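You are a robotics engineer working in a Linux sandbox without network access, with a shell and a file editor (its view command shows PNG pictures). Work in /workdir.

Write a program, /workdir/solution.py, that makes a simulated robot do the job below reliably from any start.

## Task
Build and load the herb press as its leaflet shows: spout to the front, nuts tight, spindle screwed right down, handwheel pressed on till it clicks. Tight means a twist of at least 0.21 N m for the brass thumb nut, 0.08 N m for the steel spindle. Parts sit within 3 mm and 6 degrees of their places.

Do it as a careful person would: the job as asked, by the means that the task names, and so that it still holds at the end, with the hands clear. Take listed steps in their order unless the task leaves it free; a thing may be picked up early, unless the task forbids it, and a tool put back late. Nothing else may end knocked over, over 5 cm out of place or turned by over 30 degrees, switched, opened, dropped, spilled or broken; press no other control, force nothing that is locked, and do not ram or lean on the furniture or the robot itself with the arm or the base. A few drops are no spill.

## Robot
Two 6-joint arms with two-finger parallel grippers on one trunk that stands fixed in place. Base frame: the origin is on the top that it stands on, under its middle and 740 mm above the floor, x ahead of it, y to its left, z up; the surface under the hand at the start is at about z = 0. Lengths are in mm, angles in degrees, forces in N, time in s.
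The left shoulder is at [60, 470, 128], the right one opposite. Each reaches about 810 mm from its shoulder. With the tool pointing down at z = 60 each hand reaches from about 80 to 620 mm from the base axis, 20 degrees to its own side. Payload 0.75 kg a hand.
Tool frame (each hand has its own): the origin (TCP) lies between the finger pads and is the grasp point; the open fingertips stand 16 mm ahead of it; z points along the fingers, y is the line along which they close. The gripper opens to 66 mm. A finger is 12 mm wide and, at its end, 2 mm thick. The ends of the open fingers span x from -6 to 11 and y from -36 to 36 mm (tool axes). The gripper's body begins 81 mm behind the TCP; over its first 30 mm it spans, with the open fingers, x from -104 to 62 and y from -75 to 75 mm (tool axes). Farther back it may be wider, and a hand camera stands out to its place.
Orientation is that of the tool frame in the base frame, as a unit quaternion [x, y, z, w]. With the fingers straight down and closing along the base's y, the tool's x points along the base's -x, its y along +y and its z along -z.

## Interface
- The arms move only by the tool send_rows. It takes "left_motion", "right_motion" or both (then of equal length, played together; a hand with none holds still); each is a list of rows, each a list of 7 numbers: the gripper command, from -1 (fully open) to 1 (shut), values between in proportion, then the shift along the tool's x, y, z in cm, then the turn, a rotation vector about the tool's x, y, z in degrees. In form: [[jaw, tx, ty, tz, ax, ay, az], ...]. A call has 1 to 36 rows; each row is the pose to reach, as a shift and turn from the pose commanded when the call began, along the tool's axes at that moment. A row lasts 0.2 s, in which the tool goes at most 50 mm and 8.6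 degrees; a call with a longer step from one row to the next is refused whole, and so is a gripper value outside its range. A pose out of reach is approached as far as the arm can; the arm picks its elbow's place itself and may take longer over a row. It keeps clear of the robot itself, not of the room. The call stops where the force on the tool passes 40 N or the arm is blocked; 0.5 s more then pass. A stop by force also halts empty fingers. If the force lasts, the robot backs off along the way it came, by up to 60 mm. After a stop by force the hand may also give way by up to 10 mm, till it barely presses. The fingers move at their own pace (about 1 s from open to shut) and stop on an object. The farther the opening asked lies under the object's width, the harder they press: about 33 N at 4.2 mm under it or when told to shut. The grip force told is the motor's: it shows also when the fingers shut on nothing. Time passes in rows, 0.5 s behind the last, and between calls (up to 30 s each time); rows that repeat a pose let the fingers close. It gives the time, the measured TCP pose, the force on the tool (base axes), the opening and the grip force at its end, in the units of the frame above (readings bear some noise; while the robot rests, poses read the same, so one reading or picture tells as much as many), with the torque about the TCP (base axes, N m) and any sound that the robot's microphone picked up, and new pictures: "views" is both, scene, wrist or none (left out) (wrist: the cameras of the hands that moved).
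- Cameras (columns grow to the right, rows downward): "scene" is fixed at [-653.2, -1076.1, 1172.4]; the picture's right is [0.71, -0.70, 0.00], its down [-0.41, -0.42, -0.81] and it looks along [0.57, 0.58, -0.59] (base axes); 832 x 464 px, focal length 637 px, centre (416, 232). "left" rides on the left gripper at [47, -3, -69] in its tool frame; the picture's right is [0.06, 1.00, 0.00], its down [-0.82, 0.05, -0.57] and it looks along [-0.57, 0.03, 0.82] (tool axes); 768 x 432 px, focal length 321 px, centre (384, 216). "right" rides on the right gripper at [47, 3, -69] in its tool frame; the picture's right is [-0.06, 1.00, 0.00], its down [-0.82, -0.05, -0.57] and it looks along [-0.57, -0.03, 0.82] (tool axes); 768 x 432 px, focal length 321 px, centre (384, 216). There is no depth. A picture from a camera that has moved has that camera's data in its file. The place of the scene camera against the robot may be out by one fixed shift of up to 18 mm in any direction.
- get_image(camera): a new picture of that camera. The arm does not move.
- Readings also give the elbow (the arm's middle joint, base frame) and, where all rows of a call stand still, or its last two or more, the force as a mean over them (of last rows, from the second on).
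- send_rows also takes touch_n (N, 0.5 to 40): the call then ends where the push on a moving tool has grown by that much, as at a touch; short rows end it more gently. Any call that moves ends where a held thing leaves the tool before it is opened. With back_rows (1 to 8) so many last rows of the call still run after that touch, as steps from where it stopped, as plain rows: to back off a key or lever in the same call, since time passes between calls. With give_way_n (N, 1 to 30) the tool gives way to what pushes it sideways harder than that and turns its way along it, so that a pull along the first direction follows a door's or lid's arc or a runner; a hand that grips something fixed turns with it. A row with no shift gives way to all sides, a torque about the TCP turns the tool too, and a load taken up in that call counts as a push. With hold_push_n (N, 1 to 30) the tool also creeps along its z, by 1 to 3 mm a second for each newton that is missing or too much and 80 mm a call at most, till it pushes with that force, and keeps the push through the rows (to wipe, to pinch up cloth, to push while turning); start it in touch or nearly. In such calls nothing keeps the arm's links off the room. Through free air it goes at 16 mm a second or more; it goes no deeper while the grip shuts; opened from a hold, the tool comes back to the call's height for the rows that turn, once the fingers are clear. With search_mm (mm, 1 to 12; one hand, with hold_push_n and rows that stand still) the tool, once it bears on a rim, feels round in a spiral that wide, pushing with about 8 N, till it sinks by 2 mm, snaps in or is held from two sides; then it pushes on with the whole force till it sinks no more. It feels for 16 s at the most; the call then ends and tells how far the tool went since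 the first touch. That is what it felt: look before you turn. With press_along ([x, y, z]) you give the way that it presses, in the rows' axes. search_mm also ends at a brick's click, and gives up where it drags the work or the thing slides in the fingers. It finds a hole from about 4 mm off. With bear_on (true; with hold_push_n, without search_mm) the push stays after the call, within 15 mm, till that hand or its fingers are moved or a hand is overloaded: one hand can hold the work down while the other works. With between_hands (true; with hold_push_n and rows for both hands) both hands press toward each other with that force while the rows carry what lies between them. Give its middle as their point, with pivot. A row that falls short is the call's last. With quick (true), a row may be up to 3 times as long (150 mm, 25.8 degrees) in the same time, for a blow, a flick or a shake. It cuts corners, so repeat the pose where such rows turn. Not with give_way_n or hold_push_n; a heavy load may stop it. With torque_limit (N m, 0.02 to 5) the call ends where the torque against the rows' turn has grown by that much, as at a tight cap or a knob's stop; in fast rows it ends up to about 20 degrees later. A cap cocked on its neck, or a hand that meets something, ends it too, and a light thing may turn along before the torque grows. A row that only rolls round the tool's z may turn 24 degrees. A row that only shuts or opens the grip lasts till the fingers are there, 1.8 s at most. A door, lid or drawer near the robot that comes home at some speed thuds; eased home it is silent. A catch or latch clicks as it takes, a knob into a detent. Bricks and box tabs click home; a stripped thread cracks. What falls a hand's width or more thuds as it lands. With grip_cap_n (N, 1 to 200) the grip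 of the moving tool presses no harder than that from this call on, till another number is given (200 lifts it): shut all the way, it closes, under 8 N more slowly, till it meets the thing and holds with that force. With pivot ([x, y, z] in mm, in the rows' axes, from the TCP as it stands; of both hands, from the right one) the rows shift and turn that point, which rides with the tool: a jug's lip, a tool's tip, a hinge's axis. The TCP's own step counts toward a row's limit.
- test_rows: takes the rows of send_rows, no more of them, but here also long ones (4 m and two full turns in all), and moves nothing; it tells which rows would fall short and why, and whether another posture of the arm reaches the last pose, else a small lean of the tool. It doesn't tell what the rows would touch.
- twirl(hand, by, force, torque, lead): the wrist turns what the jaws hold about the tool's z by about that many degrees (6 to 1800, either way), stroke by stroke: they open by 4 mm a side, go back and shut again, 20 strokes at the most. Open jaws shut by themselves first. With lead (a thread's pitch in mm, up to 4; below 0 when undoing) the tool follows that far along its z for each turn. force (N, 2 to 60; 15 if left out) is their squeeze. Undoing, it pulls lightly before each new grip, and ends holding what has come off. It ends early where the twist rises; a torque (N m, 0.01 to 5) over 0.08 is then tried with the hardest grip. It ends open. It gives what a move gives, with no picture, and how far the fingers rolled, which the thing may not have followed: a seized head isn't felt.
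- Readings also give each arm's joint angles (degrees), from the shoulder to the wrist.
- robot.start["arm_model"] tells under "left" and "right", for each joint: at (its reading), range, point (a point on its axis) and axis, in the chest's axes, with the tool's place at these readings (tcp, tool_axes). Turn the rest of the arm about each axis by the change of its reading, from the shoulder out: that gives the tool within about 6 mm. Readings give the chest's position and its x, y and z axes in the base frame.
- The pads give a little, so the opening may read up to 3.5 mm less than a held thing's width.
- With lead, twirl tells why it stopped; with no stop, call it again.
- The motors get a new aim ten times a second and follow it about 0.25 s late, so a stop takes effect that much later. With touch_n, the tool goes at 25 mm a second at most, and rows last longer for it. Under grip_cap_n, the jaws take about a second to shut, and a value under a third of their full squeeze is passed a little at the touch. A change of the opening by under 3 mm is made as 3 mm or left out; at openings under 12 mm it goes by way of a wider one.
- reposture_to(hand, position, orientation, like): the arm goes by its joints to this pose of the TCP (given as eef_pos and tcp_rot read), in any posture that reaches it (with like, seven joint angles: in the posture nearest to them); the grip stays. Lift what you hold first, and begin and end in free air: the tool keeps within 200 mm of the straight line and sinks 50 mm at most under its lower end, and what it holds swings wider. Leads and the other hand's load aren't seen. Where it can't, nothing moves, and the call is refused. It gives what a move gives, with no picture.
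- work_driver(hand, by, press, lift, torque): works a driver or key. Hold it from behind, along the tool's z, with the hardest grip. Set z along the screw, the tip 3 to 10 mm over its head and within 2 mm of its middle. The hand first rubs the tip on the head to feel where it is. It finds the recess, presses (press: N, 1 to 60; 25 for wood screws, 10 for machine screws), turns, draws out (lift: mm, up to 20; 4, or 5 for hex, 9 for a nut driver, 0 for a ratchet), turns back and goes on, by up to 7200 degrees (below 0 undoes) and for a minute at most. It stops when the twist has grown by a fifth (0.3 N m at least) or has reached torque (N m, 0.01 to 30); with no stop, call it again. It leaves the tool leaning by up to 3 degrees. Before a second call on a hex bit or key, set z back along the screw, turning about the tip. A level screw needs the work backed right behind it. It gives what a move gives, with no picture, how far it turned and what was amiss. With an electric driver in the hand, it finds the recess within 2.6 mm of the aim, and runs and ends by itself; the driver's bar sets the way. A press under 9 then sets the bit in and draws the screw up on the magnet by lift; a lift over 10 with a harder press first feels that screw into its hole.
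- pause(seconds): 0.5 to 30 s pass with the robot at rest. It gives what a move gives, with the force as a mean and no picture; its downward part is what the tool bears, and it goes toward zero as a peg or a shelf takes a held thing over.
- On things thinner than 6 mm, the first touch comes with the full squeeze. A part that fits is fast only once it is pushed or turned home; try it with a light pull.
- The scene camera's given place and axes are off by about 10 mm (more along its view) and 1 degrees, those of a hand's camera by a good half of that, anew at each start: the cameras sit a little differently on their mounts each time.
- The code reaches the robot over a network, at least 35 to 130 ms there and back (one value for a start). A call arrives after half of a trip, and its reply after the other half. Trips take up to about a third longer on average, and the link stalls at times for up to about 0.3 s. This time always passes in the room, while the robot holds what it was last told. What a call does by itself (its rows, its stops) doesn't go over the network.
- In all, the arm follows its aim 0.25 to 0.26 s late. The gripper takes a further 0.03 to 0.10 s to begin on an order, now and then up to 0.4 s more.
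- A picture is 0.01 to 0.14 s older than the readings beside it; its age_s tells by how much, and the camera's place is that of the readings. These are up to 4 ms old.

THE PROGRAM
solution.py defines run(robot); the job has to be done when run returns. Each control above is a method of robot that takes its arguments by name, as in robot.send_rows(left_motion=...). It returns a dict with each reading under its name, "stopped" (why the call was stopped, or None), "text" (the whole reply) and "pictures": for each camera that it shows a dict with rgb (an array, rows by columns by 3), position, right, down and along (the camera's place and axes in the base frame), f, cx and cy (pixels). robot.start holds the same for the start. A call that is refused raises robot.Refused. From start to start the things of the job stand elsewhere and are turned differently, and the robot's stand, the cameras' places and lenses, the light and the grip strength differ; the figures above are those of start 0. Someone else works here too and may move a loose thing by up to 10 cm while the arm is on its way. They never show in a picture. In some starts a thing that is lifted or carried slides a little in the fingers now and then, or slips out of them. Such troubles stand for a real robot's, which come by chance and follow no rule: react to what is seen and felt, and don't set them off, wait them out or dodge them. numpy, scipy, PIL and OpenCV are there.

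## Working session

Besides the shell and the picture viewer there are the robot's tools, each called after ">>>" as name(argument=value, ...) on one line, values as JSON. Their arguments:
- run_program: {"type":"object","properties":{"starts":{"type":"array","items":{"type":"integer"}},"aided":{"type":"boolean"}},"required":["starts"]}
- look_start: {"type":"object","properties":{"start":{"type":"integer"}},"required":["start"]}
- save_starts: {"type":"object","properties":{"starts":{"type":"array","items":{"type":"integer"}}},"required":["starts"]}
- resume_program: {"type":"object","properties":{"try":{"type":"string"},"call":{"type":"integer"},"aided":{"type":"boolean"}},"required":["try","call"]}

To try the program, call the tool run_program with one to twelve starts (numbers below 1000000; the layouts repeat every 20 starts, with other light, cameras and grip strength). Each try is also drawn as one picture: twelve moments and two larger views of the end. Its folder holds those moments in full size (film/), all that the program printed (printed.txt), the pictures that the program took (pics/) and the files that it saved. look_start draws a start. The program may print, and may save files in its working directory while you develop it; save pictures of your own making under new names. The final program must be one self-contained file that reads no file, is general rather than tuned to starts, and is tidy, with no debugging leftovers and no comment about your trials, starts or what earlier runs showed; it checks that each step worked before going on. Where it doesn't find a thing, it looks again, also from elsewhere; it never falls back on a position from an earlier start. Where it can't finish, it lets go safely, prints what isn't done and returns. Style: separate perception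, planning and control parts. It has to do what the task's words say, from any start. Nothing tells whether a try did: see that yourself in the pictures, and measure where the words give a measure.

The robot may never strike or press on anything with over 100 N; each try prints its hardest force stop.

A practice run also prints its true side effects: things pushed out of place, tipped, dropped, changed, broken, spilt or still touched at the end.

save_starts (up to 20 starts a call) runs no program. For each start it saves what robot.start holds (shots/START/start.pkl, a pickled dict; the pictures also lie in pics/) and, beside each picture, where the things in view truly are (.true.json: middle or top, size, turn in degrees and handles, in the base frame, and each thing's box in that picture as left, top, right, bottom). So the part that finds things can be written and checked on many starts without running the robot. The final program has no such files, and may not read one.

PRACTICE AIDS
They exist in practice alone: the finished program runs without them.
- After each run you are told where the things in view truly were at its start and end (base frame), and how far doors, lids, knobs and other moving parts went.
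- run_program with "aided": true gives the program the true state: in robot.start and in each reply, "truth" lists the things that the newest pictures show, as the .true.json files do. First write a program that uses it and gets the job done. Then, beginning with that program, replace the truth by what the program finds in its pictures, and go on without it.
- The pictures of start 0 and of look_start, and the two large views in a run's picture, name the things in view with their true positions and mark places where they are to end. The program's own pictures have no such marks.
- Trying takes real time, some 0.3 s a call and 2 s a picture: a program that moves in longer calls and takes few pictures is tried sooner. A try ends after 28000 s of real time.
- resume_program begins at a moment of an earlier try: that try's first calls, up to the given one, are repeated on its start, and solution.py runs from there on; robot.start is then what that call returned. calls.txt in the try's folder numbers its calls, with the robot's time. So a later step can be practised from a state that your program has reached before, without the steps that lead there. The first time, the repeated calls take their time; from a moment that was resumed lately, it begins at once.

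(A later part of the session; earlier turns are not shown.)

```bash
cd /workdir; cat src/b1_robot_model.py src/b2_things.py
```

```text
# ======================================================================================
# Models: the robot
# ======================================================================================

FULL_GAP = 66.0
FINGERTIP = 16.0
FINGERTIPS = np.array([0, 0, FINGERTIP - 4])
FINGERS_DOWN = np.diag([-1.0, 1.0, -1.0])


def camera_mount(side):
    """The nominal pose of a hand's camera in its tool frame."""
    sign = 1 if side == "left" else -1
    along = unit([-0.5735, sign * 0.0345, 0.8185])
    down = unit(np.cross(along, [sign * 0.06, 0.9982, 0]))
    return frame([47.8, -sign * 2.8, -68.1], np.c_[np.cross(down, along), down, along])


def finger_solids(gap):
    solids = []
    for side in (-1, 1):
        tip = [(x, y, FINGERTIP) for x in (-1.5, 8.4) for y in (0, 1.85)]
        knuckle = [(x, y, -35) for x in (-20.2, 18.5) for y in (5.2, 24.4)]
        heel = [(x, y, -52) for x in (-28, 28) for y in (3, 30)]
        root = [(x, y, -81) for x in (-22, 22) for y in (3, 30)]
        for corners in (tip + knuckle, knuckle + heel + root):
            solids.append(Hull([(x, side * (gap / 2 + y), z) for x, y, z in corners]))
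    return solids


@functools.lru_cache(maxsize=200)
def finger_shape(gap):
    """The fingers at an opening, with the edges that the hand's own camera sees."""
    shape = Shape((-1, -1, -1), 1.0).solid(*finger_solids(gap))
    for side in (-1, 1):
        inner, outer = side * gap / 2, side * (gap / 2 + 1.85)
        shape.line((-2.1, inner + side * 0.16, 14.5), (-19.6, inner + side * 5.08, -33.5))
        shape.line((0.0, inner, FINGERTIP), (6.9, inner, FINGERTIP))
        shape.line((8.7, outer + side * 0.68, 14.5), (15.5, outer + side * 15.75, -19.7))
    return shape


# The gripper behind its fingers, in the tool frame: rail, camera, the housing opposite it, and wrist.
PALM = Shape().solid(block((-26, 26), (-75, 75), (-118, -81)), block((36, 64), (-16, 16), (-92, -62)),
                     block((-106, -30), (-24, 24), (-158, -100)), block((-34, 40), (-34, 34), (-230, -81)))
POLE = [Body(Shape().solid(Tube(48, 0, 45))), Body(Shape().solid(Tube(24, 0, 620)), frame(rotation=rot_y(-12 * DEG)))]


class Linkage:
    """The kinematics of one arm: waist, shoulder, elbow and a wrist whose three axes meet."""

    UPPER_ARM, CRANK, FOREARM, HAND, REACH = 305.85, 11.227 * DEG, 300.0, 199.8, 599.0
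    LOW = np.array([-76, -90, 0, -120, 9, -172]) * DEG
    HIGH = np.array([76, 68, 165, 120, 124, 172]) * DEG

    def __init__(self, shoulder):
        self.shoulder = np.array(shoulder, float)

    def chain(self, q):
        """The tool's pose, and a point on and the direction of each joint's axis."""
        waist = rot_z(q[0])
        elbow = self.shoulder + self.UPPER_ARM * waist @ rot_y(q[1] + self.CRANK)[:, 2]
        forearm = waist @ rot_y(q[1] + q[2])
        wrist = elbow + self.FOREARM * forearm[:, 2]
        rolled = forearm @ rot_z(q[3])
        tool = rolled @ rot_y(q[4]) @ rot_z(q[5])
        points = np.array([self.shoulder, self.shoulder, elbow, wrist, wrist, wrist])
        axes = np.array([UP, waist[:, 1], waist[:, 1], forearm[:, 2], rolled[:, 1], tool[:, 2]])
        return frame(wrist + self.HAND * tool[:, 2], tool), points, axes

    def forward(self, q):
        return self.chain(q)[0]

    def jacobian(self, q, point=None):
        """The twist at a point (the TCP if none is given) that each joint causes."""
        pose, points, axes = self.chain(q)
        return np.vstack([np.cross(axes, (pose[:3, 3] if point is None else point) - points).T, axes.T])

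    def solve(self, pose):
        """The joint angles for a tool pose, elbow up; beyond reach the arm is stretched out."""
        wrist = self.wrist(pose) - self.shoulder
        upper, fore = self.UPPER_ARM, self.FOREARM
        bend = math.acos(min(max((wrist @ wrist - upper ** 2 - fore ** 2) / (2 * upper * fore), -1), 1))
        waist = math.atan2(wrist[1], wrist[0])
        lean = (math.atan2(math.hypot(wrist[0], wrist[1]), wrist[2])
                - math.atan2(fore * math.sin(bend), upper + fore * math.cos(bend)))
        rest = (rot_z(waist) @ rot_y(lean + bend)).T @ pose[:3, :3]
        return np.array([waist, lean - self.CRANK, bend + self.CRANK, math.atan2(rest[1, 2], rest[0, 2]),
                         math.acos(min(max(rest[2, 2], -1), 1)), math.atan2(rest[2, 1], -rest[2, 0])])

    def wrist(self, pose):
        return pose[:3, 3] - self.HAND * pose[:3, 2]

    def leant(self, pose, pivot):
        """The pose, leant about a point as little as it takes for the wrist to be within reach."""
        home, back = self.shoulder - pivot, self.wrist(pose) - pivot
        most = (home @ home + back @ back - self.REACH ** 2) / (2 * np.linalg.norm(home) * np.linalg.norm(back))
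        excess = np.arccos(np.clip(unit(home) @ unit(back), -1, 1)) - np.arccos(np.clip(most, -1, 1))
        return pose if excess <= 0 else motion(np.r_[0, 0, 0, excess * unit(np.cross(back, home))], pivot) @ pose
# ======================================================================================
# Models: the press and its parts (each with its origin at the middle of its underside)
# ======================================================================================

PLATE_TOP, BOARD_TOP, PEDESTAL_TOP = 14.0, 10.0, 22.0
ROD_Y, ROD_TOP = 72.0, 142.5
BLUE, BRASS = (-1, 0, 1), (1, 0.7, -1.2)


def base_shapes():
    """The blue plate with its lugs, and the rods, pins and bolts on it."""
    plate, fittings = Shape(BLUE, 2.5).slab((-57.2, 57.2), (-94, 94), (3.5, PLATE_TOP - 1)), Shape()
    for side in (-1, 1):
        plate.solid(block((-11.7, 11.7), (side * 94, side * 115.3), (0, 4.8)))
        for z in (1, 4.8):
            plate.line((-11.7, side * 115.3, z), (11.7, side * 115.3, z))
            for x in (-11.7, 11.7):
                plate.line((x, side * 115.3, z), (x, side * 95, z))
        rod = (0, side * ROD_Y)
        fittings.solid(Tube(3.76, PLATE_TOP, ROD_TOP - 1, at=rod)).barrel(3.76, (*rod, 15), (*rod, 138))
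        fittings.ring(3.06, ROD_TOP, rod).ring(4.6, 7.6, (0, side * 105.7))
        for pin in ((-37.76, side * 37.76), (37.76, side * 37.76)):
            fittings.solid(Tube(3, 13, 20, at=pin)).ring(3, 13, pin).barrel(3, (*pin, 13), (*pin, 18))
    return plate, fittings


BASE_SHAPES = base_shapes()


def pan_shape():
    shape = Shape(None, 2.0).solid(Tube(48.9, 0, 19.5, 46), Tube(48, 0, 5), Tube(2.5, 0, 8.7),
                                   block((-70, -49), (-4, 4), (8.5, 16.5)))
    return shape.ring(48.9, 19.5).ring(46, 19.5).ring(44.6, 5).ring(2.8, 9).barrel(5.3, (-69, 0, 12.5), (-51, 0, 12.5))


def sieve_shape():
    return Shape(BRASS).drum(29.94, 0, 10, 27.2).solid(Tube(29, 0, 4.8, 4.47)).ring(4.47, 4.8).ring(26.2, 4.8)


def cylinder_shape():
    shape = Shape().solid(Tube(25.4, 0, 57, 23.3), Tube(25.4, 57, 60, 24.7)).barrel(25.4, (0, 0, 2), (0, 0, 58))
    return shape.ring(25.35, 60).ring(23.3, 57).ring(23.3, 0).ring(25.4, 0.5)


def bag_shape():
    return Shape((-0.3, -0.6, -1), ripple=0.2, soft=True).drum(21.4, 4.5, 15.2).solid(Tube(17, 0, 19.5))


def divider_shape():
    return Shape((1, 1, 1)).solid(Tube(22, 1.45, 5.3)).ring(22, 5.3).ring(22, 1.45)


def ram_shape():
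    shape = Shape().solid(Tube(22.33, 0, 8.5), Tube(9.08, 0, 29.2))
    return shape.ring(22.33, 8.5).ring(9.08, 8.5).ring(7.95, 30).barrel(9.08, (0, 0, 10), (0, 0, 29))


def pillar_shape():
    shape = Shape((-1, -1, -1)).solid(Tube(8.84, 0, 97.5, 5.7))
    return shape.ring(8.84, 97.5).ring(5.7, 98).ring(8.84, 0.5).barrel(8.84, (0, 0, 1), (0, 0, 97))


def beam_shape():
    shape = Shape(BLUE, 2.0).slab((-13.9, 13.9), (-87.9, 87.9), (1, 18)).ring(6.42, 18, tinted=False)
    return shape.ring(4.77, 18, (0, ROD_Y), False).ring(4.77, 18, (0, -ROD_Y), False)


def nut_shape():
    return Shape(BRASS, 1.0).drum(13.6, 5.5, 14.6, 3.66).solid(Tube(8, 0, 6, 3.66))


def spindle_shape():
    shape = Shape(None, 1.0).drum(12.5, 51.2, 64.7).solid(Tube(4.7, 60, 74), Tube(5.5, 25, 52), Tube(4.7, 0.5, 30))
    shape.barrel(4.7, (0, 0, 65), (0, 0, 74)).barrel(5.5, (0, 0, 28), (0, 0, 47)).barrel(4.7, (0, 0, 3), (0, 0, 22))
    return shape.ring(3.9, 75)


def handwheel_shape():
    return Shape((1, -1, -0.5), ripple=0.55).drum(26.7, 5, 15.8).solid(Tube(25.3, 5, 18), Tube(10, 0, 6)).ring(25.3, 18)


@dataclass
class Grasp:
    """A pose of the tool in a part's frame; pinch is the point between the pads there."""
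    pose: np.ndarray
    pinch: np.ndarray
    width: float
    lean: float


def grasps(top, depth, width, leans=(0, 8, 16, 25, 35, 45), off=0.0, turns=(0,), pad=3.4):
    """Grasps from above that reach depth below the top of two faces, leaning about the closing line."""
    found = []
    for turn, lean, flip in itertools.product(turns, sorted({*leans, *np.negative(leans)}), (0, np.pi)[:1 + (off > 0)]):
        pinch = rot_z(turn * DEG) @ [0, off, top - depth / 2]
        axes = rot_z(turn * DEG + flip) @ rot_y(-lean * DEG) @ FINGERS_DOWN
        found.append(Grasp(frame(pinch - axes @ [pad, 0, FINGERTIP - depth / 2], axes), pinch, width, lean * DEG))
    return found


def twins(count, height=None):
    """The motions that lay a part onto itself: turns about its axis, and end over end if its height is given."""
    turns = [frame(rotation=rot_z(2 * np.pi * k / count)) for k in range(count)]
    return turns + [frame((0, 0, height), rot_y(np.pi)) @ turn for turn in turns if height]


def lying(lift, tilt=90):
    return frame((0, 0, lift), rot_y(tilt * DEG))


@dataclass(eq=False)
class Kind:
    """What is known of a sort of part.

    face is the height of the surface that shows best from above and tone the range of its
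    colour; level is what the part is laid out on, and tipped are its other ways of resting.
    The outline of some flat parts doesn't tell how they tilt.
    """
    name: str
    shape: Shape
    radius: float
    height: float
    face: float
    tone: tuple
    twins: list
    grasps: list
    level: float = 0.0
    tipped: tuple = ()
    tilt_shows: bool = True

    @property
    def round(self):
        return len(self.twins) > 4

    @property
    def rests(self):
        """The poses, but for place and heading, in which the part may be found."""
        levels = {0.0, BOARD_TOP, self.level}
        return [frame(z * UP) for z in levels] + [shifted(rest, z * UP) for rest in self.tipped for z in (0, BOARD_TOP)]

    @property
    def span(self):
        """The distance from its middle to its farthest point."""
        return np.linalg.norm(self.shape.corners - [0, 0, self.height / 2], axis=1).max()


# Ranges of redness, blueness and brightness, as logarithms against the table's wood.
WOOD = (-0.04, 0.04), (-0.06, 0.06), (-0.4, 0.4)
SHADED_WOOD = (-0.05, 0.04), (-0.07, 0.07), (-1.5, -0.4)
DARK_WOOD = (0.09, 0.22), (-0.14, 0.02), (-1.1, -0.4)
STEEL = (-0.2, -0.1), (0.12, 0.32), (-0.55, 0.6)
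WHITE = (-0.2, -0.07), (0.14, 0.34), (0.1, 0.7)
BLACK = (-0.2, 0.0), (0.0, 0.32), (-2.5, -0.7)
YELLOW = (0.0, 0.2), (-1.15, -0.6), (-0.9, 0.5)
BROWN = (0.14, 0.27), (-0.45, -0.26), (-1.2, -0.45)
DEEP_BLUE = (-0.75, -0.38), (0.48, 0.8), (-0.9, 0.2)
RED = (0.6, 1.2), (0.03, 0.28), (-1.4, -0.2)

PAN = Kind("drip pan", pan_shape(), 49, 20, 14, STEEL, twins(1),
           grasps(19.5, 11, 3, (0, 10, 20, 30), 47.5, range(0, 360, 12)))
SIEVE = Kind("sieve", sieve_shape(), 30, 10, 8, YELLOW, twins(24), grasps(10, 7, 60, (0, 8, 16, 25)), PEDESTAL_TOP)
CYLINDER = Kind("cylinder", cylinder_shape(), 25.5, 60, 59, SHADED_WOOD, twins(24, 60), grasps(60, 20, 51),
                tipped=(lying(25.5),))
BAG = Kind("herb bag", bag_shape(), 22, 20, 19, BROWN, twins(24, 20), grasps(19, 11, 43), tipped=(lying(21.5),),
           tilt_shows=False)
DIVIDER = Kind("divider", divider_shape(), 22, 6, 5.3, WHITE, twins(24, 6), grasps(6, 4.2, 44, (0, 8, 16)), PEDESTAL_TOP,
               tilt_shows=False)
RAM = Kind("ram", ram_shape(), 22.5, 30, 8.5, STEEL, twins(24), grasps(30, 15, 18))
PILLAR = Kind("pillar", pillar_shape(), 9, 98, 95, BLACK, twins(24, 98), grasps(98, 24, 18), BOARD_TOP, (lying(9),))
BEAM = Kind("crossbeam", beam_shape(), 88, 18, 17, DEEP_BLUE, twins(2, 18), grasps(18, 14, 28, (0, 8, 16, 25)))
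NUT = Kind("thumb nut", nut_shape(), 14, 15, 14, YELLOW, twins(24), grasps(15, 11, 28, (0, 3, 8, 16, 25), pad=0),
           BOARD_TOP)
SPINDLE = Kind("spindle", spindle_shape(), 13, 75, 64.7, STEEL, twins(24),
               grasps(64.7, 12, 25.5, (0, 2, 4, 8, 16, 25, 35, 45, 55, 68, 81), pad=0), BOARD_TOP, (lying(4.7, 81),))
HANDWHEEL = Kind("handwheel", handwheel_shape(), 27.5, 18, 16, RED, twins(24), grasps(17, 12, 54, (0, 8, 16, 25)))
KIT = (PAN, BEAM, CYLINDER, SIEVE, HANDWHEEL, BAG, BAG, DIVIDER, RAM, PILLAR, PILLAR, NUT, NUT, SPINDLE)


@dataclass(eq=False)
class Thing:
    """A part and where it is believed to be."""
    kind: Kind
    pose: np.ndarray

    @property
    def body(self):
        return Body(self.kind.shape, self.pose)

    @property
    def middle(self):
        return carry(self.pose, (0, 0, self.kind.height / 2))


@dataclass
class Step:
    """One picture of the leaflet: a part, its place on the base, and how it gets there.

    It is centred on the part of the kind `on`, first meets anything at the height `entry`,
    and is let go at the height `release`, if that is above its place.
    """
    kind: Kind
    place: tuple
    entry: float
    on: Kind = None
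    release: float = None
    twist: float = None


CYLINDER_FLOOR, CYLINDER_TOP, BEAM_TOP = 23.0, 83.0, 130.0
LEAFLET = (
    Step(PAN, (0, 0, PLATE_TOP), 22),
    Step(SIEVE, (0, 0, 18), 23, PAN),
    Step(CYLINDER, (0, 0, CYLINDER_FLOOR), 28, SIEVE),
    Step(BAG, (0, 0, CYLINDER_FLOOR), CYLINDER_TOP, CYLINDER, CYLINDER_TOP - 6.5),
    Step(DIVIDER, (0, 0, CYLINDER_FLOOR + 20), CYLINDER_TOP, CYLINDER, CYLINDER_TOP - 0.8),
    Step(BAG, (0, 0, CYLINDER_FLOOR + 26), CYLINDER_TOP, CYLINDER, CYLINDER_TOP - 6.5),
    Step(RAM, (0, 0, CYLINDER_FLOOR + 46), CYLINDER_TOP, CYLINDER),
    Step(PILLAR, (0, ROD_Y, PLATE_TOP), ROD_TOP),
    Step(PILLAR, (0, -ROD_Y, PLATE_TOP), ROD_TOP),
    Step(BEAM, (0, 0, BEAM_TOP - 18), ROD_TOP),
    Step(NUT, (0, ROD_Y, BEAM_TOP), ROD_TOP, twist=0.21),
    Step(NUT, (0, -ROD_Y, BEAM_TOP), ROD_TOP, twist=0.21),
    Step(SPINDLE, (0, 0, CYLINDER_FLOOR + 76), BEAM_TOP, BEAM, BEAM_TOP - 25, twist=0.08),
    Step(HANDWHEEL, (0, 0, CYLINDER_FLOOR + 76 + 65), CYLINDER_FLOOR + 76 + 75, SPINDLE),
)
```

```bash
cd /workdir; cat src/c4_scene.py src/d_planning.py
```

```text
# ======================================================================================
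# Perception: keeping track of the scene
# ======================================================================================

class Trouble(Exception):
    """A step did not work."""


class Lost(Trouble):
    """A thing is not where it was believed to be."""

    def __init__(self, thing, why):
        super().__init__(f"the {thing.kind.name} {why}")
        self.thing = thing


class Scene:
    """All that is known of the table: the base, the parts and the rest."""

    def __init__(self, base):
        self.base = base
        self.things, self.fitted = [], []
        self.table = None

    def bodies(self, without=None):
        return base_bodies(self.base) + [thing.body for thing in self.things if thing is not without]

    def blockers(self, shot, point, without=None):
        """The known bodies that are near enough to the line of sight to hide what is around a point."""
        line = np.linspace(shot.eye, point, 12)
        return [body for body in self.bodies(without) if body.distance(line).min() < 130]

    def loose(self, kind):
        return [thing for thing in self.things if thing.kind is kind and thing not in self.fitted]

    def in_press(self, kind):
        return [thing for thing in self.fitted if thing.kind is kind][-1]

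    def sight(self, shot):
        """Lets a hand take its bearings from the base, if its shot shows enough of it."""
        around = [thing.body for thing in self.things if np.linalg.norm(thing.middle - self.base[:3, 3]) < 330]
        return sight_base(shot, self.base, around)

    def locate(self, shot, thing, shift, turn):
        """Fits a thing that may be off by so many mm and degrees; gives its pose, or None if it isn't there."""
        blockers = self.blockers(shot, thing.middle, thing)
        cov = spread(shift, turn) + shot.doubt(thing.middle)
        fit = fit_bodies(shot, [thing.body], thing.middle, cov, blockers, width=6, size_doubt=0.01)
        seen = Thing(thing.kind, fit.motion @ thing.pose)
        colour = face_likeness(shot, seen, blockers)
        return seen.pose if fit.score > 0.33 and fit.count > 25 and (colour is None or colour > 0.2) else None


class Hold:
    """A thing in a hand; grip is its pose in the tool frame."""

    FIRM, SLID = spread((0.8, 0.3, 0.7), (0.5, 1.2, 1.5)), spread((3, 0.4, 4), (0.7, 5, 2))

    def __init__(self, thing, grasp, tool):
        self.thing, self.grasp = thing, grasp
        planned = inverse(grasp.pose)
        pinch = carry(planned, grasp.pinch)
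        actual = inverse(tool) @ thing.pose
        twist = np.r_[carry(actual, grasp.pinch) - pinch, twist_between(planned, actual)[3:]]
        self.grip = motion(twist * [1, 0, 1, 0, 1, 0], pinch) @ planned

    @property
    def foot(self):
        """The middle of the thing's underside, in the tool frame."""
        return self.grip[:3, 3]

    def tool_for(self, pose):
        return pose @ inverse(self.grip)

    def _fits(self, shot):
        """The fits of the thing to a shot, if it sits as expected and if it has slid."""
        pose = shot.tool @ self.grip
        axes = linalg.block_diag(*[shot.tool[:3, :3]] * 2) * np.repeat([1, 1 if self.thing.kind.tilt_shows else 0.05], 3)
        return [fit_bodies(shot, [Body(self.thing.kind.shape, pose)], carry(pose, self.grasp.pinch),
                           axes @ cov @ axes.T, width=width, size_doubt=0.006)
                for cov, width in ((self.FIRM, 2.5), (self.SLID, 9))]

    def measure(self, shot):
        """Sees how the thing sits between the fingers; tells whether it could be made out."""
        firm, slid = self._fits(shot)
        fit = slid if slid.score > firm.score + 0.08 else firm
        if fit.score > 0.25:
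            self.grip = inverse(shot.tool) @ fit.motion @ shot.tool @ self.grip
        self.thing.pose = shot.tool @ self.grip
        return fit.score > 0.25

    def seems_to_have_slid(self, shot):
        firm, slid = self._fits(shot)
        return slid.score > 1.35 * firm.score


def first_scene(sweeps):
    """Makes sense of the first shots, which are given as (camera, its shots) for each hand."""
    roughs = []
    for camera, shots in sweeps:
        camera.learn_mount(shots[:5])
        for shot in shots:
            shot.update()
        learn_wood(camera, shots)
        roughs.append(blue_plate(shots))
    found = [pose for pose in roughs if pose is not None]
    if not found:
        raise Trouble("the base of the press was not found")
    base = displaced(found[0], twist_between(found[0], found[-1]) / 2)
    for (camera, shots), rough in zip(sweeps, roughs):
        if not calibrate(camera, shots, base if rough is None else rough, base):
            raise Trouble(f"the {camera.side} hand can't make out the base of the press")
    shift = -np.mean([camera.calibration.values[10:13] for camera, _ in sweeps], axis=0) * [1, 1, 0]
    scene, every = Scene(shifted(base, shift)), []
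    for camera, shots in sweeps:
        camera.calibration.move_world(shift)
        every += shots
    for shot in every:
        shot.update()
    for kind, count in Counter(KIT).items():
        rests = [frame(kind.level * UP), *kind.tipped * (kind is SPINDLE)]
        scene.things += [thing for _, thing in find_things(every, kind, count, rests, scene.bodies())]
    scene.table = TableMap(every, scene.bodies())
    return scene
# ======================================================================================
# Planning: which hand takes a part, how, and along which way
# ======================================================================================

def opening(grasp):
    """How far the fingers open to pass a part."""
    return min(grasp.width + 13, FULL_GAP)


def shortfall(value, wanted):
    return max(1 - value / wanted, 0) ** 2


class Obstacles:
    """Points on all that a hand must keep clear of, except one thing."""

    def __init__(self, scene, without=None):
        self.known = np.vstack([body.cloud for body in scene.bodies(without) + POLE])
        self.guessed = scene.table.cloud

    @staticmethod
    def _clearance(body, cloud):
        low, high = body.bounds
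        near = cloud[(cloud[:, 2] > low[2] - 30) & (cloud[:, 1] > low[1] - 30) & (cloud[:, 1] < high[1] + 30)]
        near = near[(near[:, 0] > low[0] - 30) & (near[:, 0] < high[0] + 30)]
        return min(body.distance(near).min(), 30) if len(near) else 30

    def cost(self, tool, gap):
        """How cramped a hand is at this pose; infinite where it would touch something."""
        fingers, palm = Body(finger_shape(round(gap)), tool), Body(PALM, tool)
        of_fingers = self._clearance(fingers, self.known)
        of_palm = min(self._clearance(palm, self.known), palm.bounds[0][2])
        if of_fingers < -0.3 or of_palm < 4 or fingers.bounds[0][2] < 0.5:
            return np.inf
        return (2 * shortfall(of_fingers, 7) + 3 * shortfall(of_palm, 25)
                + shortfall(self._clearance(fingers, self.guessed), 9)
                + shortfall(self._clearance(palm, self.guessed), 20))

    def clearance(self, tool, gap, hold=None):
        """The least distance from a hand, with what it holds, to anything."""
        bodies = [Body(finger_shape(round(gap)), tool), Body(PALM, tool)]
        bodies += [Body(hold.thing.kind.shape, tool @ hold.grip)] if hold else []
        return min(min(self._clearance(body, self.known), self._clearance(body, self.guessed) + 6,
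                       body.bounds[0][2]) for body in bodies)


@dataclass
class Move:
    """One carry: an arm takes a thing by a grasp to a goal, which is a stopover unless it is final."""
    arm: object
    grasp: Grasp
    goal: np.ndarray
    final: bool = True


class Planner:
    """Chooses grasps, stopovers and routes."""

    STOPOVER_COST, MARGIN = 3.0, 20.0

    def __init__(self, scene, arms):
        self.scene, self.arms = scene, arms

    @staticmethod
    def posture_cost(arm, tool, rise, least_slack):
        """How awkward a pose of the tool, and the pose so much above it, are for an arm."""
        if tool[2, 2] > -0.45:
            return np.inf
        slack = min(arm.calibration.slack(shifted(tool, z * UP)) for z in (0, rise))
        if slack < least_slack:
            return np.inf
        q, off_plumb = arm.calibration.rough_joints(tool), np.pi - tilt_of(tool)
        return (1.5 * shortfall(slack, 14) + 0.25 * (q[5] / np.pi) ** 2 + 0.3 * (q[3] / np.pi) ** 2
                + 0.5 * (off_plumb / (25 * DEG)) ** 2 + 80 * tool[2, 1] ** 2)

    def best_twin(self, arm, kind, pose, tool_in_part, gap, obstacles, rise, least_slack=-5):
        """Of the poses that are the same to a part as this one, the handiest: (cost, pose)."""
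        options = [(self.posture_cost(arm, pose @ twin @ tool_in_part, rise, least_slack), pose @ twin)
                   for twin in kind.twins]
        best = np.inf, None
        for cost, option in sorted(options, key=lambda item: item[0]):
            if cost >= best[0]:
                break
            cost += obstacles.cost(option @ tool_in_part, gap)
            if cost < best[0]:
                best = cost, option
        return best

    def _costs(self, kind, pose, obstacles, rise, choices):
        """The cost of each (arm, grasp) for a part at this pose, where it is possible."""
        costs = {}
        for arm, k in choices:
            grasp = kind.grasps[k]
            costs[arm, k], _ = self.best_twin(arm, kind, pose, grasp.pose, opening(grasp), obstacles, rise, 0)
        return {choice: cost for choice, cost in costs.items() if cost < np.inf}

    def _choices(self, kind, most_lean=np.pi):
        return [(arm, k) for arm in self.arms for k, grasp in enumerate(kind.grasps) if abs(grasp.lean) <= most_lean]

    def regrasp(self, thing, most_lean):
        """The handiest way to take hold of a thing where it is."""
        costs = self._costs(thing.kind, thing.pose, Obstacles(self.scene, thing), 12, self._choices(thing.kind, most_lean))
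        if not costs:
            raise Trouble(f"no hand reaches the {thing.kind.name}")
        arm, k = min(costs, key=lambda choice: costs[choice] + abs(thing.kind.grasps[choice[1]].lean) / (2 * DEG))
        return Move(arm, thing.kind.grasps[k], thing.pose)

    def carry(self, thing, goal, rise, most_lean):
        """The next move that brings a thing toward its goal, and the cost of the whole way."""
        kind, obstacles = thing.kind, Obstacles(self.scene, thing)
        picks = self._costs(kind, thing.pose, obstacles, 15, self._choices(kind))
        places = self._costs(kind, goal, obstacles, rise, self._choices(kind, most_lean))
        options = [(picks[arm, k] + cost, Move(arm, kind.grasps[k], goal))
                   for (arm, k), cost in places.items() if (arm, k) in picks]
        direct = min([cost for cost, _ in options], default=np.inf)
        if picks and places and direct > min(picks.values()) + min(places.values()) + self.STOPOVER_COST + 0.5:
            options += self._stopovers(thing, obstacles, picks, places)
        if not options:
            raise Trouble(f"no way was found to bring the {kind.name} to its place")
        return min(options, key=lambda option: option[0])

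    def _stopovers(self, thing, obstacles, picks, places):
        """Ways by a spot on the table where the part is put down and taken anew."""
        kind = thing.kind
        picks, places = ({choice: costs[choice] for choice in sorted(costs, key=costs.get)[:30]}
                         for costs in (picks, places))
        turns = [frame(rotation=rot_z(yaw * DEG)) for yaw in range(0, 360, 45)]
        rests = [] if kind is SPINDLE else turns[:1] if kind.round else turns
        if tilt_of(thing.pose) > 0.5 or kind is SPINDLE:
            rests += [turn @ rest for turn in turns for rest in kind.tipped]
        options = []
        for spot in self._free_spots(kind, obstacles, *(min(costs, key=costs.get)[0] for costs in (picks, places))):
            for pose in (shifted(rest, spot - carry(rest, (0, 0, kind.height / 2)) * [1, 1, 0]) for rest in rests):
                down, up = (self._costs(kind, pose, obstacles, 15, costs) for costs in (picks, places))
                if down and up:
                    arm, k = min(down, key=lambda choice: down[choice] + picks[choice])
                    cost = down[arm, k] + picks[arm, k] + min(up[choice] + places[choice] for choice in up)
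                    options.append((cost + self.STOPOVER_COST, Move(arm, kind.grasps[k], pose, final=False)))
        return options

    def _free_spots(self, kind, obstacles, *arms, count=5):
        """A few spots of bare table, apart from each other, that are near to these arms."""
        spots = level_grid((110, -380), (520, 380), 15, 0).reshape(-1, 3)
        room = np.minimum(cKDTree(obstacles.known[:, :2]).query(spots[:, :2])[0],
                          [self.scene.table.room_at(spot) for spot in spots]) - kind.span
        reach = np.max([np.linalg.norm((spots - arm.linkage.shoulder)[:, :2], axis=1) for arm in arms], axis=0)
        cost = np.maximum(reach - 500, 0) / 40 + np.maximum(55 - room, 0) / 25 + np.abs(spots[:, 0] - 250) / 500
        chosen = []
        for spot in spots[room > 10][np.argsort(cost[room > 10])]:
            if len(chosen) < count and all(np.linalg.norm(spot - other) > 40 for other in chosen):
                chosen.append(spot)
        return chosen

    def viewpoint(self, arm, point, distance, slant, heading=None):
        """A handy pose from which a hand's camera sees a point from this far, this much off the vertical."""
        obstacles, options = Obstacles(self.scene), []
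        ahead = np.arctan2(*(point - arm.linkage.shoulder)[1::-1])
        for turn, pitch in itertools.product(range(-120, 121, 30) if heading is None else [heading], range(-30, 41, 10)):
            facing = rot_z(ahead + turn * DEG)
            eye = point + distance * facing @ [-np.sin(slant), 0, np.cos(slant)]
            axes = facing @ rot_y(-pitch * DEG) @ FINGERS_DOWN
            tool = arm.calibration.reachable(frame(eye - axes @ arm.camera.mount[:3, 3], axes))
            aside = carry(inverse(tool @ arm.camera.mount), point)
            aside = np.linalg.norm(aside[:2]) / max(aside[2], 1)
            cost = self.posture_cost(arm, tool, 0, -5) + 6 * aside ** 2 + 0.3 * np.linalg.norm(
                twist_between(arm.pose, tool)[3:])
            if cost < np.inf and aside < 0.45 and obstacles.clearance(tool, arm.gap) > 12:
                options.append((cost, tool))
        return min(options, key=lambda option: option[0])[1] if options else None

    def route(self, arm, tool, hold=None):
        """Postures that take an arm, clear of everything, to a pose of its tool."""
        obstacles = Obstacles(self.scene, hold.thing if hold else None)
        start, goal = arm.q, arm.calibration.posture(tool)
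        best = -np.inf, None
        for inward, level in itertools.product((0, 90, -70), (0, 110, 150, 190, 230, 280)):
            way = self._climb(arm, start, level, inward) + self._climb(arm, goal, level, inward)[::-1]
            margin, least = self._margin(arm, way, obstacles, hold)
            if margin >= 0:
                return way[1:]
            if least > 0 and margin > best[0]:
                best = margin, way[1:]
        if best[1] is None:
            raise Trouble(f"the {arm.side} arm finds no free way")
        return best[1]

    def _climb(self, arm, q, level, inward):
        """Postures from q straight up to a level, and there in toward the shoulder."""
        pose = arm.calibration.pose(q)
        poses = [shifted(pose, rise * UP) for rise in stations(0, max(level - pose[2, 3], 0), 45)]
        if inward:
            poses.append(shifted(poses[-1], inward * unit((arm.linkage.shoulder - pose[:3, 3]) * [1, 1, 0])))
        return [q] + [arm.calibration.posture(pose) for pose in poses[1:]]

    def _margin(self, arm, way, obstacles, hold):
        """By how much a way is clearer than it need be, and its least clearance; near its ends less is asked."""
        postures = [way[0]]
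        for a, b in zip(way, way[1:]):
            postures += list(np.linspace(a, b, int(np.abs((b - a) * [5, 5, 5, 2, 2, 1]).max() / 0.17) + 2)[1:])
        poses = np.array([arm.calibration.pose(q) for q in postures])
        gone = np.r_[0, np.cumsum(np.linalg.norm(np.diff(poses[:, :3, 3], axis=0), axis=1))]
        clear = np.array([obstacles.clearance(pose, arm.gap, hold) for pose in poses])
        wanted = np.minimum(np.minimum(clear[0] + 0.25 * gone, clear[-1] + 0.25 * (gone[-1] - gone)) - 4, self.MARGIN)
        return (clear - wanted).min(), clear.min() - min(clear[0], clear[-1], 2) + 2
```

```bash
cd /workdir; cat dev/x_log.py dev/build.py dev/ed.py
```

```text
import pickle,time,traceback
_run=run
_L=open('trace.txt','w',buffering=1);_N=[0];_S={}
def _say(*a,**k): print(*a,file=_L,**k)
def _f(a,n=1): return '['+' '.join(f'{x:.{n}f}' for x in np.ravel(a))+']'
def _ps(P): return _f(P[:3,3]-_S.get('b',0))+_f(np.r_[P[0,2],P[1,2],yaw_of(P)]/DEG)
class _Robot:
    def __init__(s,r): s._r=r;s.start=r.start;s.Refused=r.Refused
    def __getattr__(s,n):
        f=getattr(s._r,n)
        def g(**k):
            _N[0]+=1;r=f(**k);_S['clock']=r.get('clock')
            if 'truth' in r and n=='get_image':_S['truth']=r['truth']
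            t=r['text']
            if n in('twirl',) or r.get('stopped') or 'short by' in t or any(w in t.lower() for w in('click','thud','crack','sound','heard')):
                _say(f'   #{_N[0]} {n}',{a:b for a,b in k.items() if 'motion' not in a},'STOP' if r.get('stopped') else '',' | '.join(l for l in t.split('\n') if not l.startswith(('left_','right_','chest','clock')) and 'joints allow' not in l)[:700])
            return r
        return g
def _wrap(cls,name,after,before=None):
    f=getattr(cls,name)
    def g(*a,**k):
        if before: before(*a,**k)
        r=f(*a,**k)
        if after: after(r,*a,**k)
        return r
    setattr(cls,name,g)
def _wrapf(name,after,before=None):
    f=globals()[name]
    def g(*a,**k):
        if before: before(*a,**k)
        r=f(*a,**k)
        if after: after(r,*a,**k)
        return r
    globals()[name]=g
_P=[];_fits=[]
def _tr(th):
    T=[t for t in _S.get('truth',[]) if t['name'].split()[-1]==th.kind.name.split()[-1]]
    if not T: return ''
    c=th.middle-(th.pose[:3,0]*10.5 if th.kind is PAN else 0);t=min(T,key=lambda t:np.linalg.norm(c-t['centre']))
    b=_S['b'];B=np.array([350,round(b[1]/50)*50,0])
    return f" err{_f(c-b-(t['centre']-B))} true{_f(t['centre']-B,0)} tilt {t['tilt']}"+('' if th.kind.round else f" yaw {t['yaw']}")
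def _looked(r,arm):
    r.id=len(_P);_P.append(dict(n=_N[0],side=arm.side,q=r.q,gap=r.gap,f=r.focal,jpg=cv2.imencode('.jpg',r.rgb[:,:,::-1],[1,97,cv2.IMWRITE_JPEG_SAMPLING_FACTOR,cv2.IMWRITE_JPEG_SAMPLING_FACTOR_444])[1],shot=r,truth=_S.get('truth')))
    if len(_P)>30:
        _keep(_P[-4])
def _keep(p):
    s=p.pop('shot',None)
    if s is not None: p.update(tool=s.tool,mount=s.camera.mount,wood=s.camera.wood)
def _scene(r,*a):
    _S['b']=r.base[:3,3].copy();_S['scene']=r;_say('base',_f(r.base[:3,3]),_f(yaw_of(r.base)/DEG))
    pickle.dump((r.base,[(t.kind.name,t.pose) for t in r.things],r.table.__dict__),open('scene.pkl','wb'))
    for t in r.things:_say('  ',t.kind.name,_ps(t.pose))
def _note(shot):
    if 'scene' in _S and hasattr(shot,'id'):_P[shot.id]['things']=[(t.kind.name,t.pose.copy()) for t in _S['scene'].things]
def _sc():
    s=' '.join(f'{f.score:.2f}/{f.count}' for f in _fits[-3:]);_fits.clear();return s
_wrap(Arm,'look',_looked);_wrapf('first_scene',_scene);_wrapf('fit_bodies',lambda r,*a,**k:_fits.append(r))
_wrap(Scene,'sight',lambda r,s,shot:(_note(shot),_say(f'  #{_N[0]} pic{shot.id}',_sc(),_f(twist_between(_S['t0'],shot.tool)[:3]) if r else '',end='')),lambda s,shot:(_S.update(t0=shot.tool),_fits.clear()))
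_wrap(Scene,'locate',lambda r,s,shot,th,*a,**k:_say('     locate',th.kind.name,_sc(),None if r is None else _ps(r)+_tr(Thing(th.kind,r))))
_wrap(Hold,'measure',lambda r,h,shot:(_note(shot),_say('     hold',r,_sc(),_f(twist_between(inverse(h.grasp.pose),h.grip)*[1,1,1,57,57,57]),_ps(h.thing.pose),_tr(h.thing))))
_wrap(Hold,'seems_to_have_slid',lambda r,h,shot:(_note(shot),_say('     slid?',r,_sc(),_tr(Thing(h.thing.kind,shot.tool@h.grip)))))
_wrap(Worker,'pick',lambda r,w,th,m:_say(f'  #{_N[0]} gripped gap {m.arm.gap}',_f(twist_between(inverse(r.grasp.pose),r.grip)*[1,1,1,57,57,57])),lambda w,th,m:_say(f'#{_N[0]} t={_S["clock"]} PICK',th.kind.name,m.arm.side,round(m.grasp.lean/DEG),m.final,_ps(th.pose)))
def _al(r,arm,pose,point,*a,**k):
    now=arm.calibration.pose(arm._nodded(arm.q,point,carry(pose,point)[2]));_S['al']=carry(pose,point)
    _say(f'  #{_N[0]} align',r,'off',_f(np.r_[carry(now,point)-carry(pose,point),twist_between(pose,now)[3:]/DEG]),f'h{arm.height(point)-carry(pose,point)[2]:.1f}',_f(arm.q/DEG,0) if k.get('tries',8)==3 or a[1:2]==(2.0,) else '')
_wrap(Arm,'align',_al)
_wrap(Arm,'dip',lambda r,arm,point,z,*a,**k:_say(f'  #{_N[0]} dip to {z:.1f} short {r:.1f} xy',_f((carry(arm.pose,point)-_S['al'])[:2]),'F',arm.reply[arm.side+'_force']))
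_A=[]
_wrap(Arm,'send',lambda r,arm,aims,**k:_A.append((_N[0],arm.side,_S['pre'],np.array(aims),arm.q.copy(),r)),lambda arm,aims,**k:_S.update(pre=(arm.aim.copy(),arm.q.copy())))
_wrap(Arm,'push',lambda r,arm,*a,**k:_say(f'     #{_N[0]} push z={arm.pose[2,3]:.1f} F',arm.reply[arm.side+'_force']))
_wrap(Arm,'twirl',lambda r,arm,**k:_say('     tool',_ps(arm.pose),arm.gap,'q',_f(arm.q/DEG,0)))
_wrapf('find_things',lambda r,sh,k,*a:'scene' in _S and _say('  find',len(sh),[(round(s,2),_ps(t.pose),_tr(t)) for s,t in r]))
_wrapf('fit_part',None,lambda w,st:_say(f'==== #{_N[0]} t={_S["clock"]}',st.kind.name))
def run(robot):
    t0=time.time()
    try: _run(_Robot(robot))
    except Exception: _say(traceback.format_exc());print(traceback.format_exc().split(chr(10))[-2])
    for p in _P:_keep(p)
    pickle.dump(_A,open('aims.pkl','wb'))
    pickle.dump((_P,_S['scene'].base if 'scene' in _S else None),open('log.pkl','wb'));_say('end',_N[0],_S['clock'],round(time.time()-t0),round(time.process_time()))
import glob,sys
parts=[open(f).read().rstrip('\n') for f in sorted(glob.glob('/workdir/src/*.py'))]
for f in sys.argv[1:]: parts.append(open(f).read().rstrip('\n'))
open('/workdir/solution.py','w').write('\n\n\n'.join(parts)+'\n')
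compile(open('/workdir/solution.py').read(),'s','exec')
def sub(p,*pairs):
    import glob
    p=glob.glob('/workdir/src/'+p+'*')[0] if '/' not in p else p
    s=open(p).read()
    for a,b in zip(pairs[::2],pairs[1::2]):
        if isinstance(a,tuple):
            i=s.index(a[0]);j=s.index(a[1],i+1) if a[1] else len(s);s=s[:i]+b+s[j:]
        else:
            assert a in s,(p,a)
            s=s.replace(a,b)
    open(p,'w').write(s)
```

```bash
cd /workdir; python3 dev/build.py dev/x_log.py && OMP_NUM_THREADS=1 timeout 200 python3 dev/mock.py -l 2 | tail -3
```

```text
2 pan:r0 siev:l0 cyli:l8 bag:r16 divi:l0 bag:r16 ram:r16 pill:l0 pill:l25 cros:l8 nut:l-3 nut:l3@215,-5 nut:r3 spin:l0 hand:l0 calls 412 pics 106 t 460 cpu 8
```

>>> run_program(starts=[2,15,1], aided=true)

```text
start 2: the program ran to its end; ended at 1266 s after 508 calls; force stops 3, the hardest at 41 N; side effects: none; picture: runs/017_start2/film.png
truly, at the start (base frame, mm): drip pan middle [250.0, -125.0, 10.0], turned 26.0 degrees; brass sieve middle [329.0, 321.0, 27.0], turned -89.0 degrees; perforated cylinder middle [463.0, 43.0, 30.0], turned -40.0 degrees; herb bag middle [467.0, -159.0, 10.0], turned -123.0 degrees; white divider middle [331.0, 241.0, 25.0], turned -89.0 degrees; herb bag middle [399.0, -289.0, 10.0], turned 134.0 degrees; steel ram middle [462.0, -59.0, 15.0], turned -113.0 degrees; black pillar middle [466.0, 324.0, 59.0], turned -89.0 degrees; black pillar middle [467.0, 267.0, 59.0], turned -89.0 degrees; blue crossbeam middle [186.0, 44.0, 9.0], turned 166.0 degrees; brass thumb nut middle [401.0, 330.0, 18.0], turned -89.0 degrees; brass thumb nut middle [402.0, 280.0, 18.0], turned -89.0 degrees; steel spindle middle [411.0, 226.0, 47.0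], turned -89.0 degrees; red handwheel middle [214.0, 151.0, 9.0], turned 165.0 degrees; wooden parts board middle [392.0, 277.0, 20.0], turned -89.0 degrees; green sprayer middle [280.0, -405.0, 46.0], turned -59.0 degrees
truly, at the end (base frame, mm): drip pan middle [339.0, 50.0, 24.0], turned -89.0 degrees; perforated cylinder middle [349.0, 51.0, 53.0], turned 8.0 degrees; black pillar middle [349.0, -22.0, 63.0], turned -75.0 degrees; black pillar middle [349.0, 122.0, 63.0], turned -177.0 degrees; blue crossbeam middle [201.0, 33.0, 9.0], turned 166.0 degrees; brass thumb nut middle [350.0, -22.0, 137.0], turned -170.0 degrees; red handwheel middle [214.0, 151.0, 9.0], turned 165.0 degrees; press leaflet middle [629.0, 53.0, 133.0], turned -93.0 degrees; wooden parts board middle [392.0, 277.0, 20.0], turned -89.0 degrees
the crossbeam was missed by the fingers
the crossbeam was missed by the fingers
the crossbeam was missed by the fingers
the thumb nut slipped from the fingers
IndexError: list index out of range

start 15: the program ran to its end; ended at 151 s after 88 calls; force stops 0; side effects: none; picture: runs/017_start15/film.png
truly, at the start (base frame, mm): drip pan middle [266.0, -291.0, 10.0], turned -8.0 degrees; brass sieve middle [336.0, 228.0, 27.0], turned -89.0 degrees; perforated cylinder middle [245.0, -83.0, 30.0], turned -166.0 degrees; herb bag middle [460.0, -222.0, 10.0], turned 53.0 degrees; white divider middle [337.0, 148.0, 25.0], turned -89.0 degrees; herb bag middle [461.0, -132.0, 10.0], turned -180.0 degrees; steel ram middle [450.0, -314.0, 15.0], turned -2.0 degrees; black pillar middle [473.0, 231.0, 59.0], turned -89.0 degrees; black pillar middle [474.0, 174.0, 59.0], turned -89.0 degrees; blue crossbeam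 middle [125.0, -114.0, 9.0], turned 131.0 degrees; brass thumb nut middle [407.0, 237.0, 18.0], turned -89.0 degrees; brass thumb nut middle [408.0, 187.0, 18.0], turned -89.0 degrees; steel spindle middle [418.0, 133.0, 47.0], turned -89.0 degrees; red handwheel middle [134.0, 123.0, 9.0], turned 156.0 degrees; white roller ball middle [395.0, 430.0, 19.0], turned 90.0 degrees; white roller ball middle [470.0, 430.0, 19.0], turned 90.0 degrees
truly, at the end (base frame, mm): drip pan middle [303.0, -323.0, 10.0], turned -12.0 degrees; brass sieve middle [336.0, 228.0, 27.0], turned -89.0 degrees; perforated cylinder middle [245.0, -83.0, 30.0], turned -166.0 degrees; herb bag middle [460.0, -222.0, 10.0], turned 53.0 degrees; white divider middle [337.0, 148.0, 25.0], turned -89.0 degrees; herb bag middle [461.0, -132.0, 10.0], turned -180.0 degrees; steel ram middle [450.0, -314.0, 15.0], turned -2.0 degrees; black pillar middle [473.0, 231.0, 59.0], turned -89.0 degrees; black pillar middle [474.0, 174.0, 59.0], turned -89.0 degrees; blue crossbeam middle [125.0, -114.0, 9.0], turned 131.0 degrees; brass thumb nut middle [407.0, 237.0, 18.0], turned -89.0 degrees; brass thumb nut middle [408.0, 187.0, 18.0], turned -89.0 degrees; steel spindle middle [418.0, 133.0, 47.0], turned -89.0 degrees; red handwheel middle [134.0, 123.0, 9.0], turned 156.0 degrees; green sprayer middle [280.0, -505.0, 46.0], turned -59.0 degrees; green sprayer middle [230.0, -505.0, 46.0], turned 34.0 degrees
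the drip pan is not where it was
the drip pan slipped from the fingers
the drip pan slipped from the fingers
IndexError: list index out of range

start 1: the program ran to its end; ended at 1248 s after 600 calls; force stops 2, the hardest at 41 N; side effects: none; picture: runs/017_start1/film.png
truly, at the start (base frame, mm): drip pan middle [245.0, -232.0, 10.0], turned -160.0 degrees; brass sieve middle [306.0, 306.0, 27.0], turned -81.0 degrees; perforated cylinder middle [106.0, 23.0, 30.0], turned -101.0 degrees; herb bag middle [397.0, -267.0, 10.0], turned 109.0 degrees; white divider middle [318.0, 227.0, 25.0], turned -81.0 degrees; herb bag middle [368.0, -176.0, 10.0], turned -155.0 degrees; steel ram middle [468.0, -10.0, 15.0], turned 61.0 degrees; black pillar middle [441.0, 326.0, 59.0], turned -81.0 degrees; black pillar middle [450.0, 270.0, 59.0], turned -81.0 degrees; blue crossbeam middle [182.0, -58.0, 9.0], turned -10.0 degrees; brass thumb nut middle [370.0, 331.0, 18.0], turned 69.0 degrees; brass thumb nut middle [384.0, 274.0, 18.0], turned -81.0 degrees; steel spindle middle [400.0, 222.0, 47.0], turned -81.0 degrees; red handwheel middle [183.0, 135.0, 9.0], turned -26.0 degrees; green sprayer middle [280.0, -455.0, 46.0], turned -59.0 degrees; wooden parts board middle [374.0, 270.0, 20.0], turned -81.0 degrees
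truly, at the end (base frame, mm): drip pan middle [339.0, 0.0, 24.0], turned -92.0 degrees; brass sieve middle [349.0, -1.0, 23.0], turned -96.0 degrees; perforated cylinder middle [349.0, 0.0, 53.0], turned 95.0 degrees; steel ram middle [348.0, 1.0, 83.0], turned 61.0 degrees; black pillar middle [350.0, -72.0, 63.0], turned -97.0 degrees; black pillar middle [349.0, 72.0, 63.0], turned 70.0 degrees; blue crossbeam middle [184.0, -39.0, 9.0], turned -14.0 degrees; brass thumb nut middle [350.0, 72.0, 137.0], turned 10.0 degrees; brass thumb nut middle [232.0, -4.0, 8.0], turned -156.0 degrees; steel spindle middle [400.0, 222.0, 47.0], turned -81.0 degrees; red handwheel middle [183.0, 135.0, 9.0], turned -26.0 degrees; orange cap middle [245.0, 400.0, 20.0], turned -90.0 degrees; white roller ball middle [245.0, 480.0, 19.0], turned 90.0 degrees; orange cap middle [320.0, 400.0, 20.0], turned -90.0 degrees; white roller ball middle [320.0, 480.0, 19.0], turned 90.0 degrees; black ball holder middle [357.0, 480.0, 5.0], turned -90.0 degrees
the drip pan is not where it was
the crossbeam was missed by the fingers
the crossbeam was missed by the fingers
the crossbeam was missed by the fingers
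the thumb nut was missed by the fingers
the thumb nut was missed by the fingers
the thumb nut was missed by the fingers
IndexError: list index out of range
```

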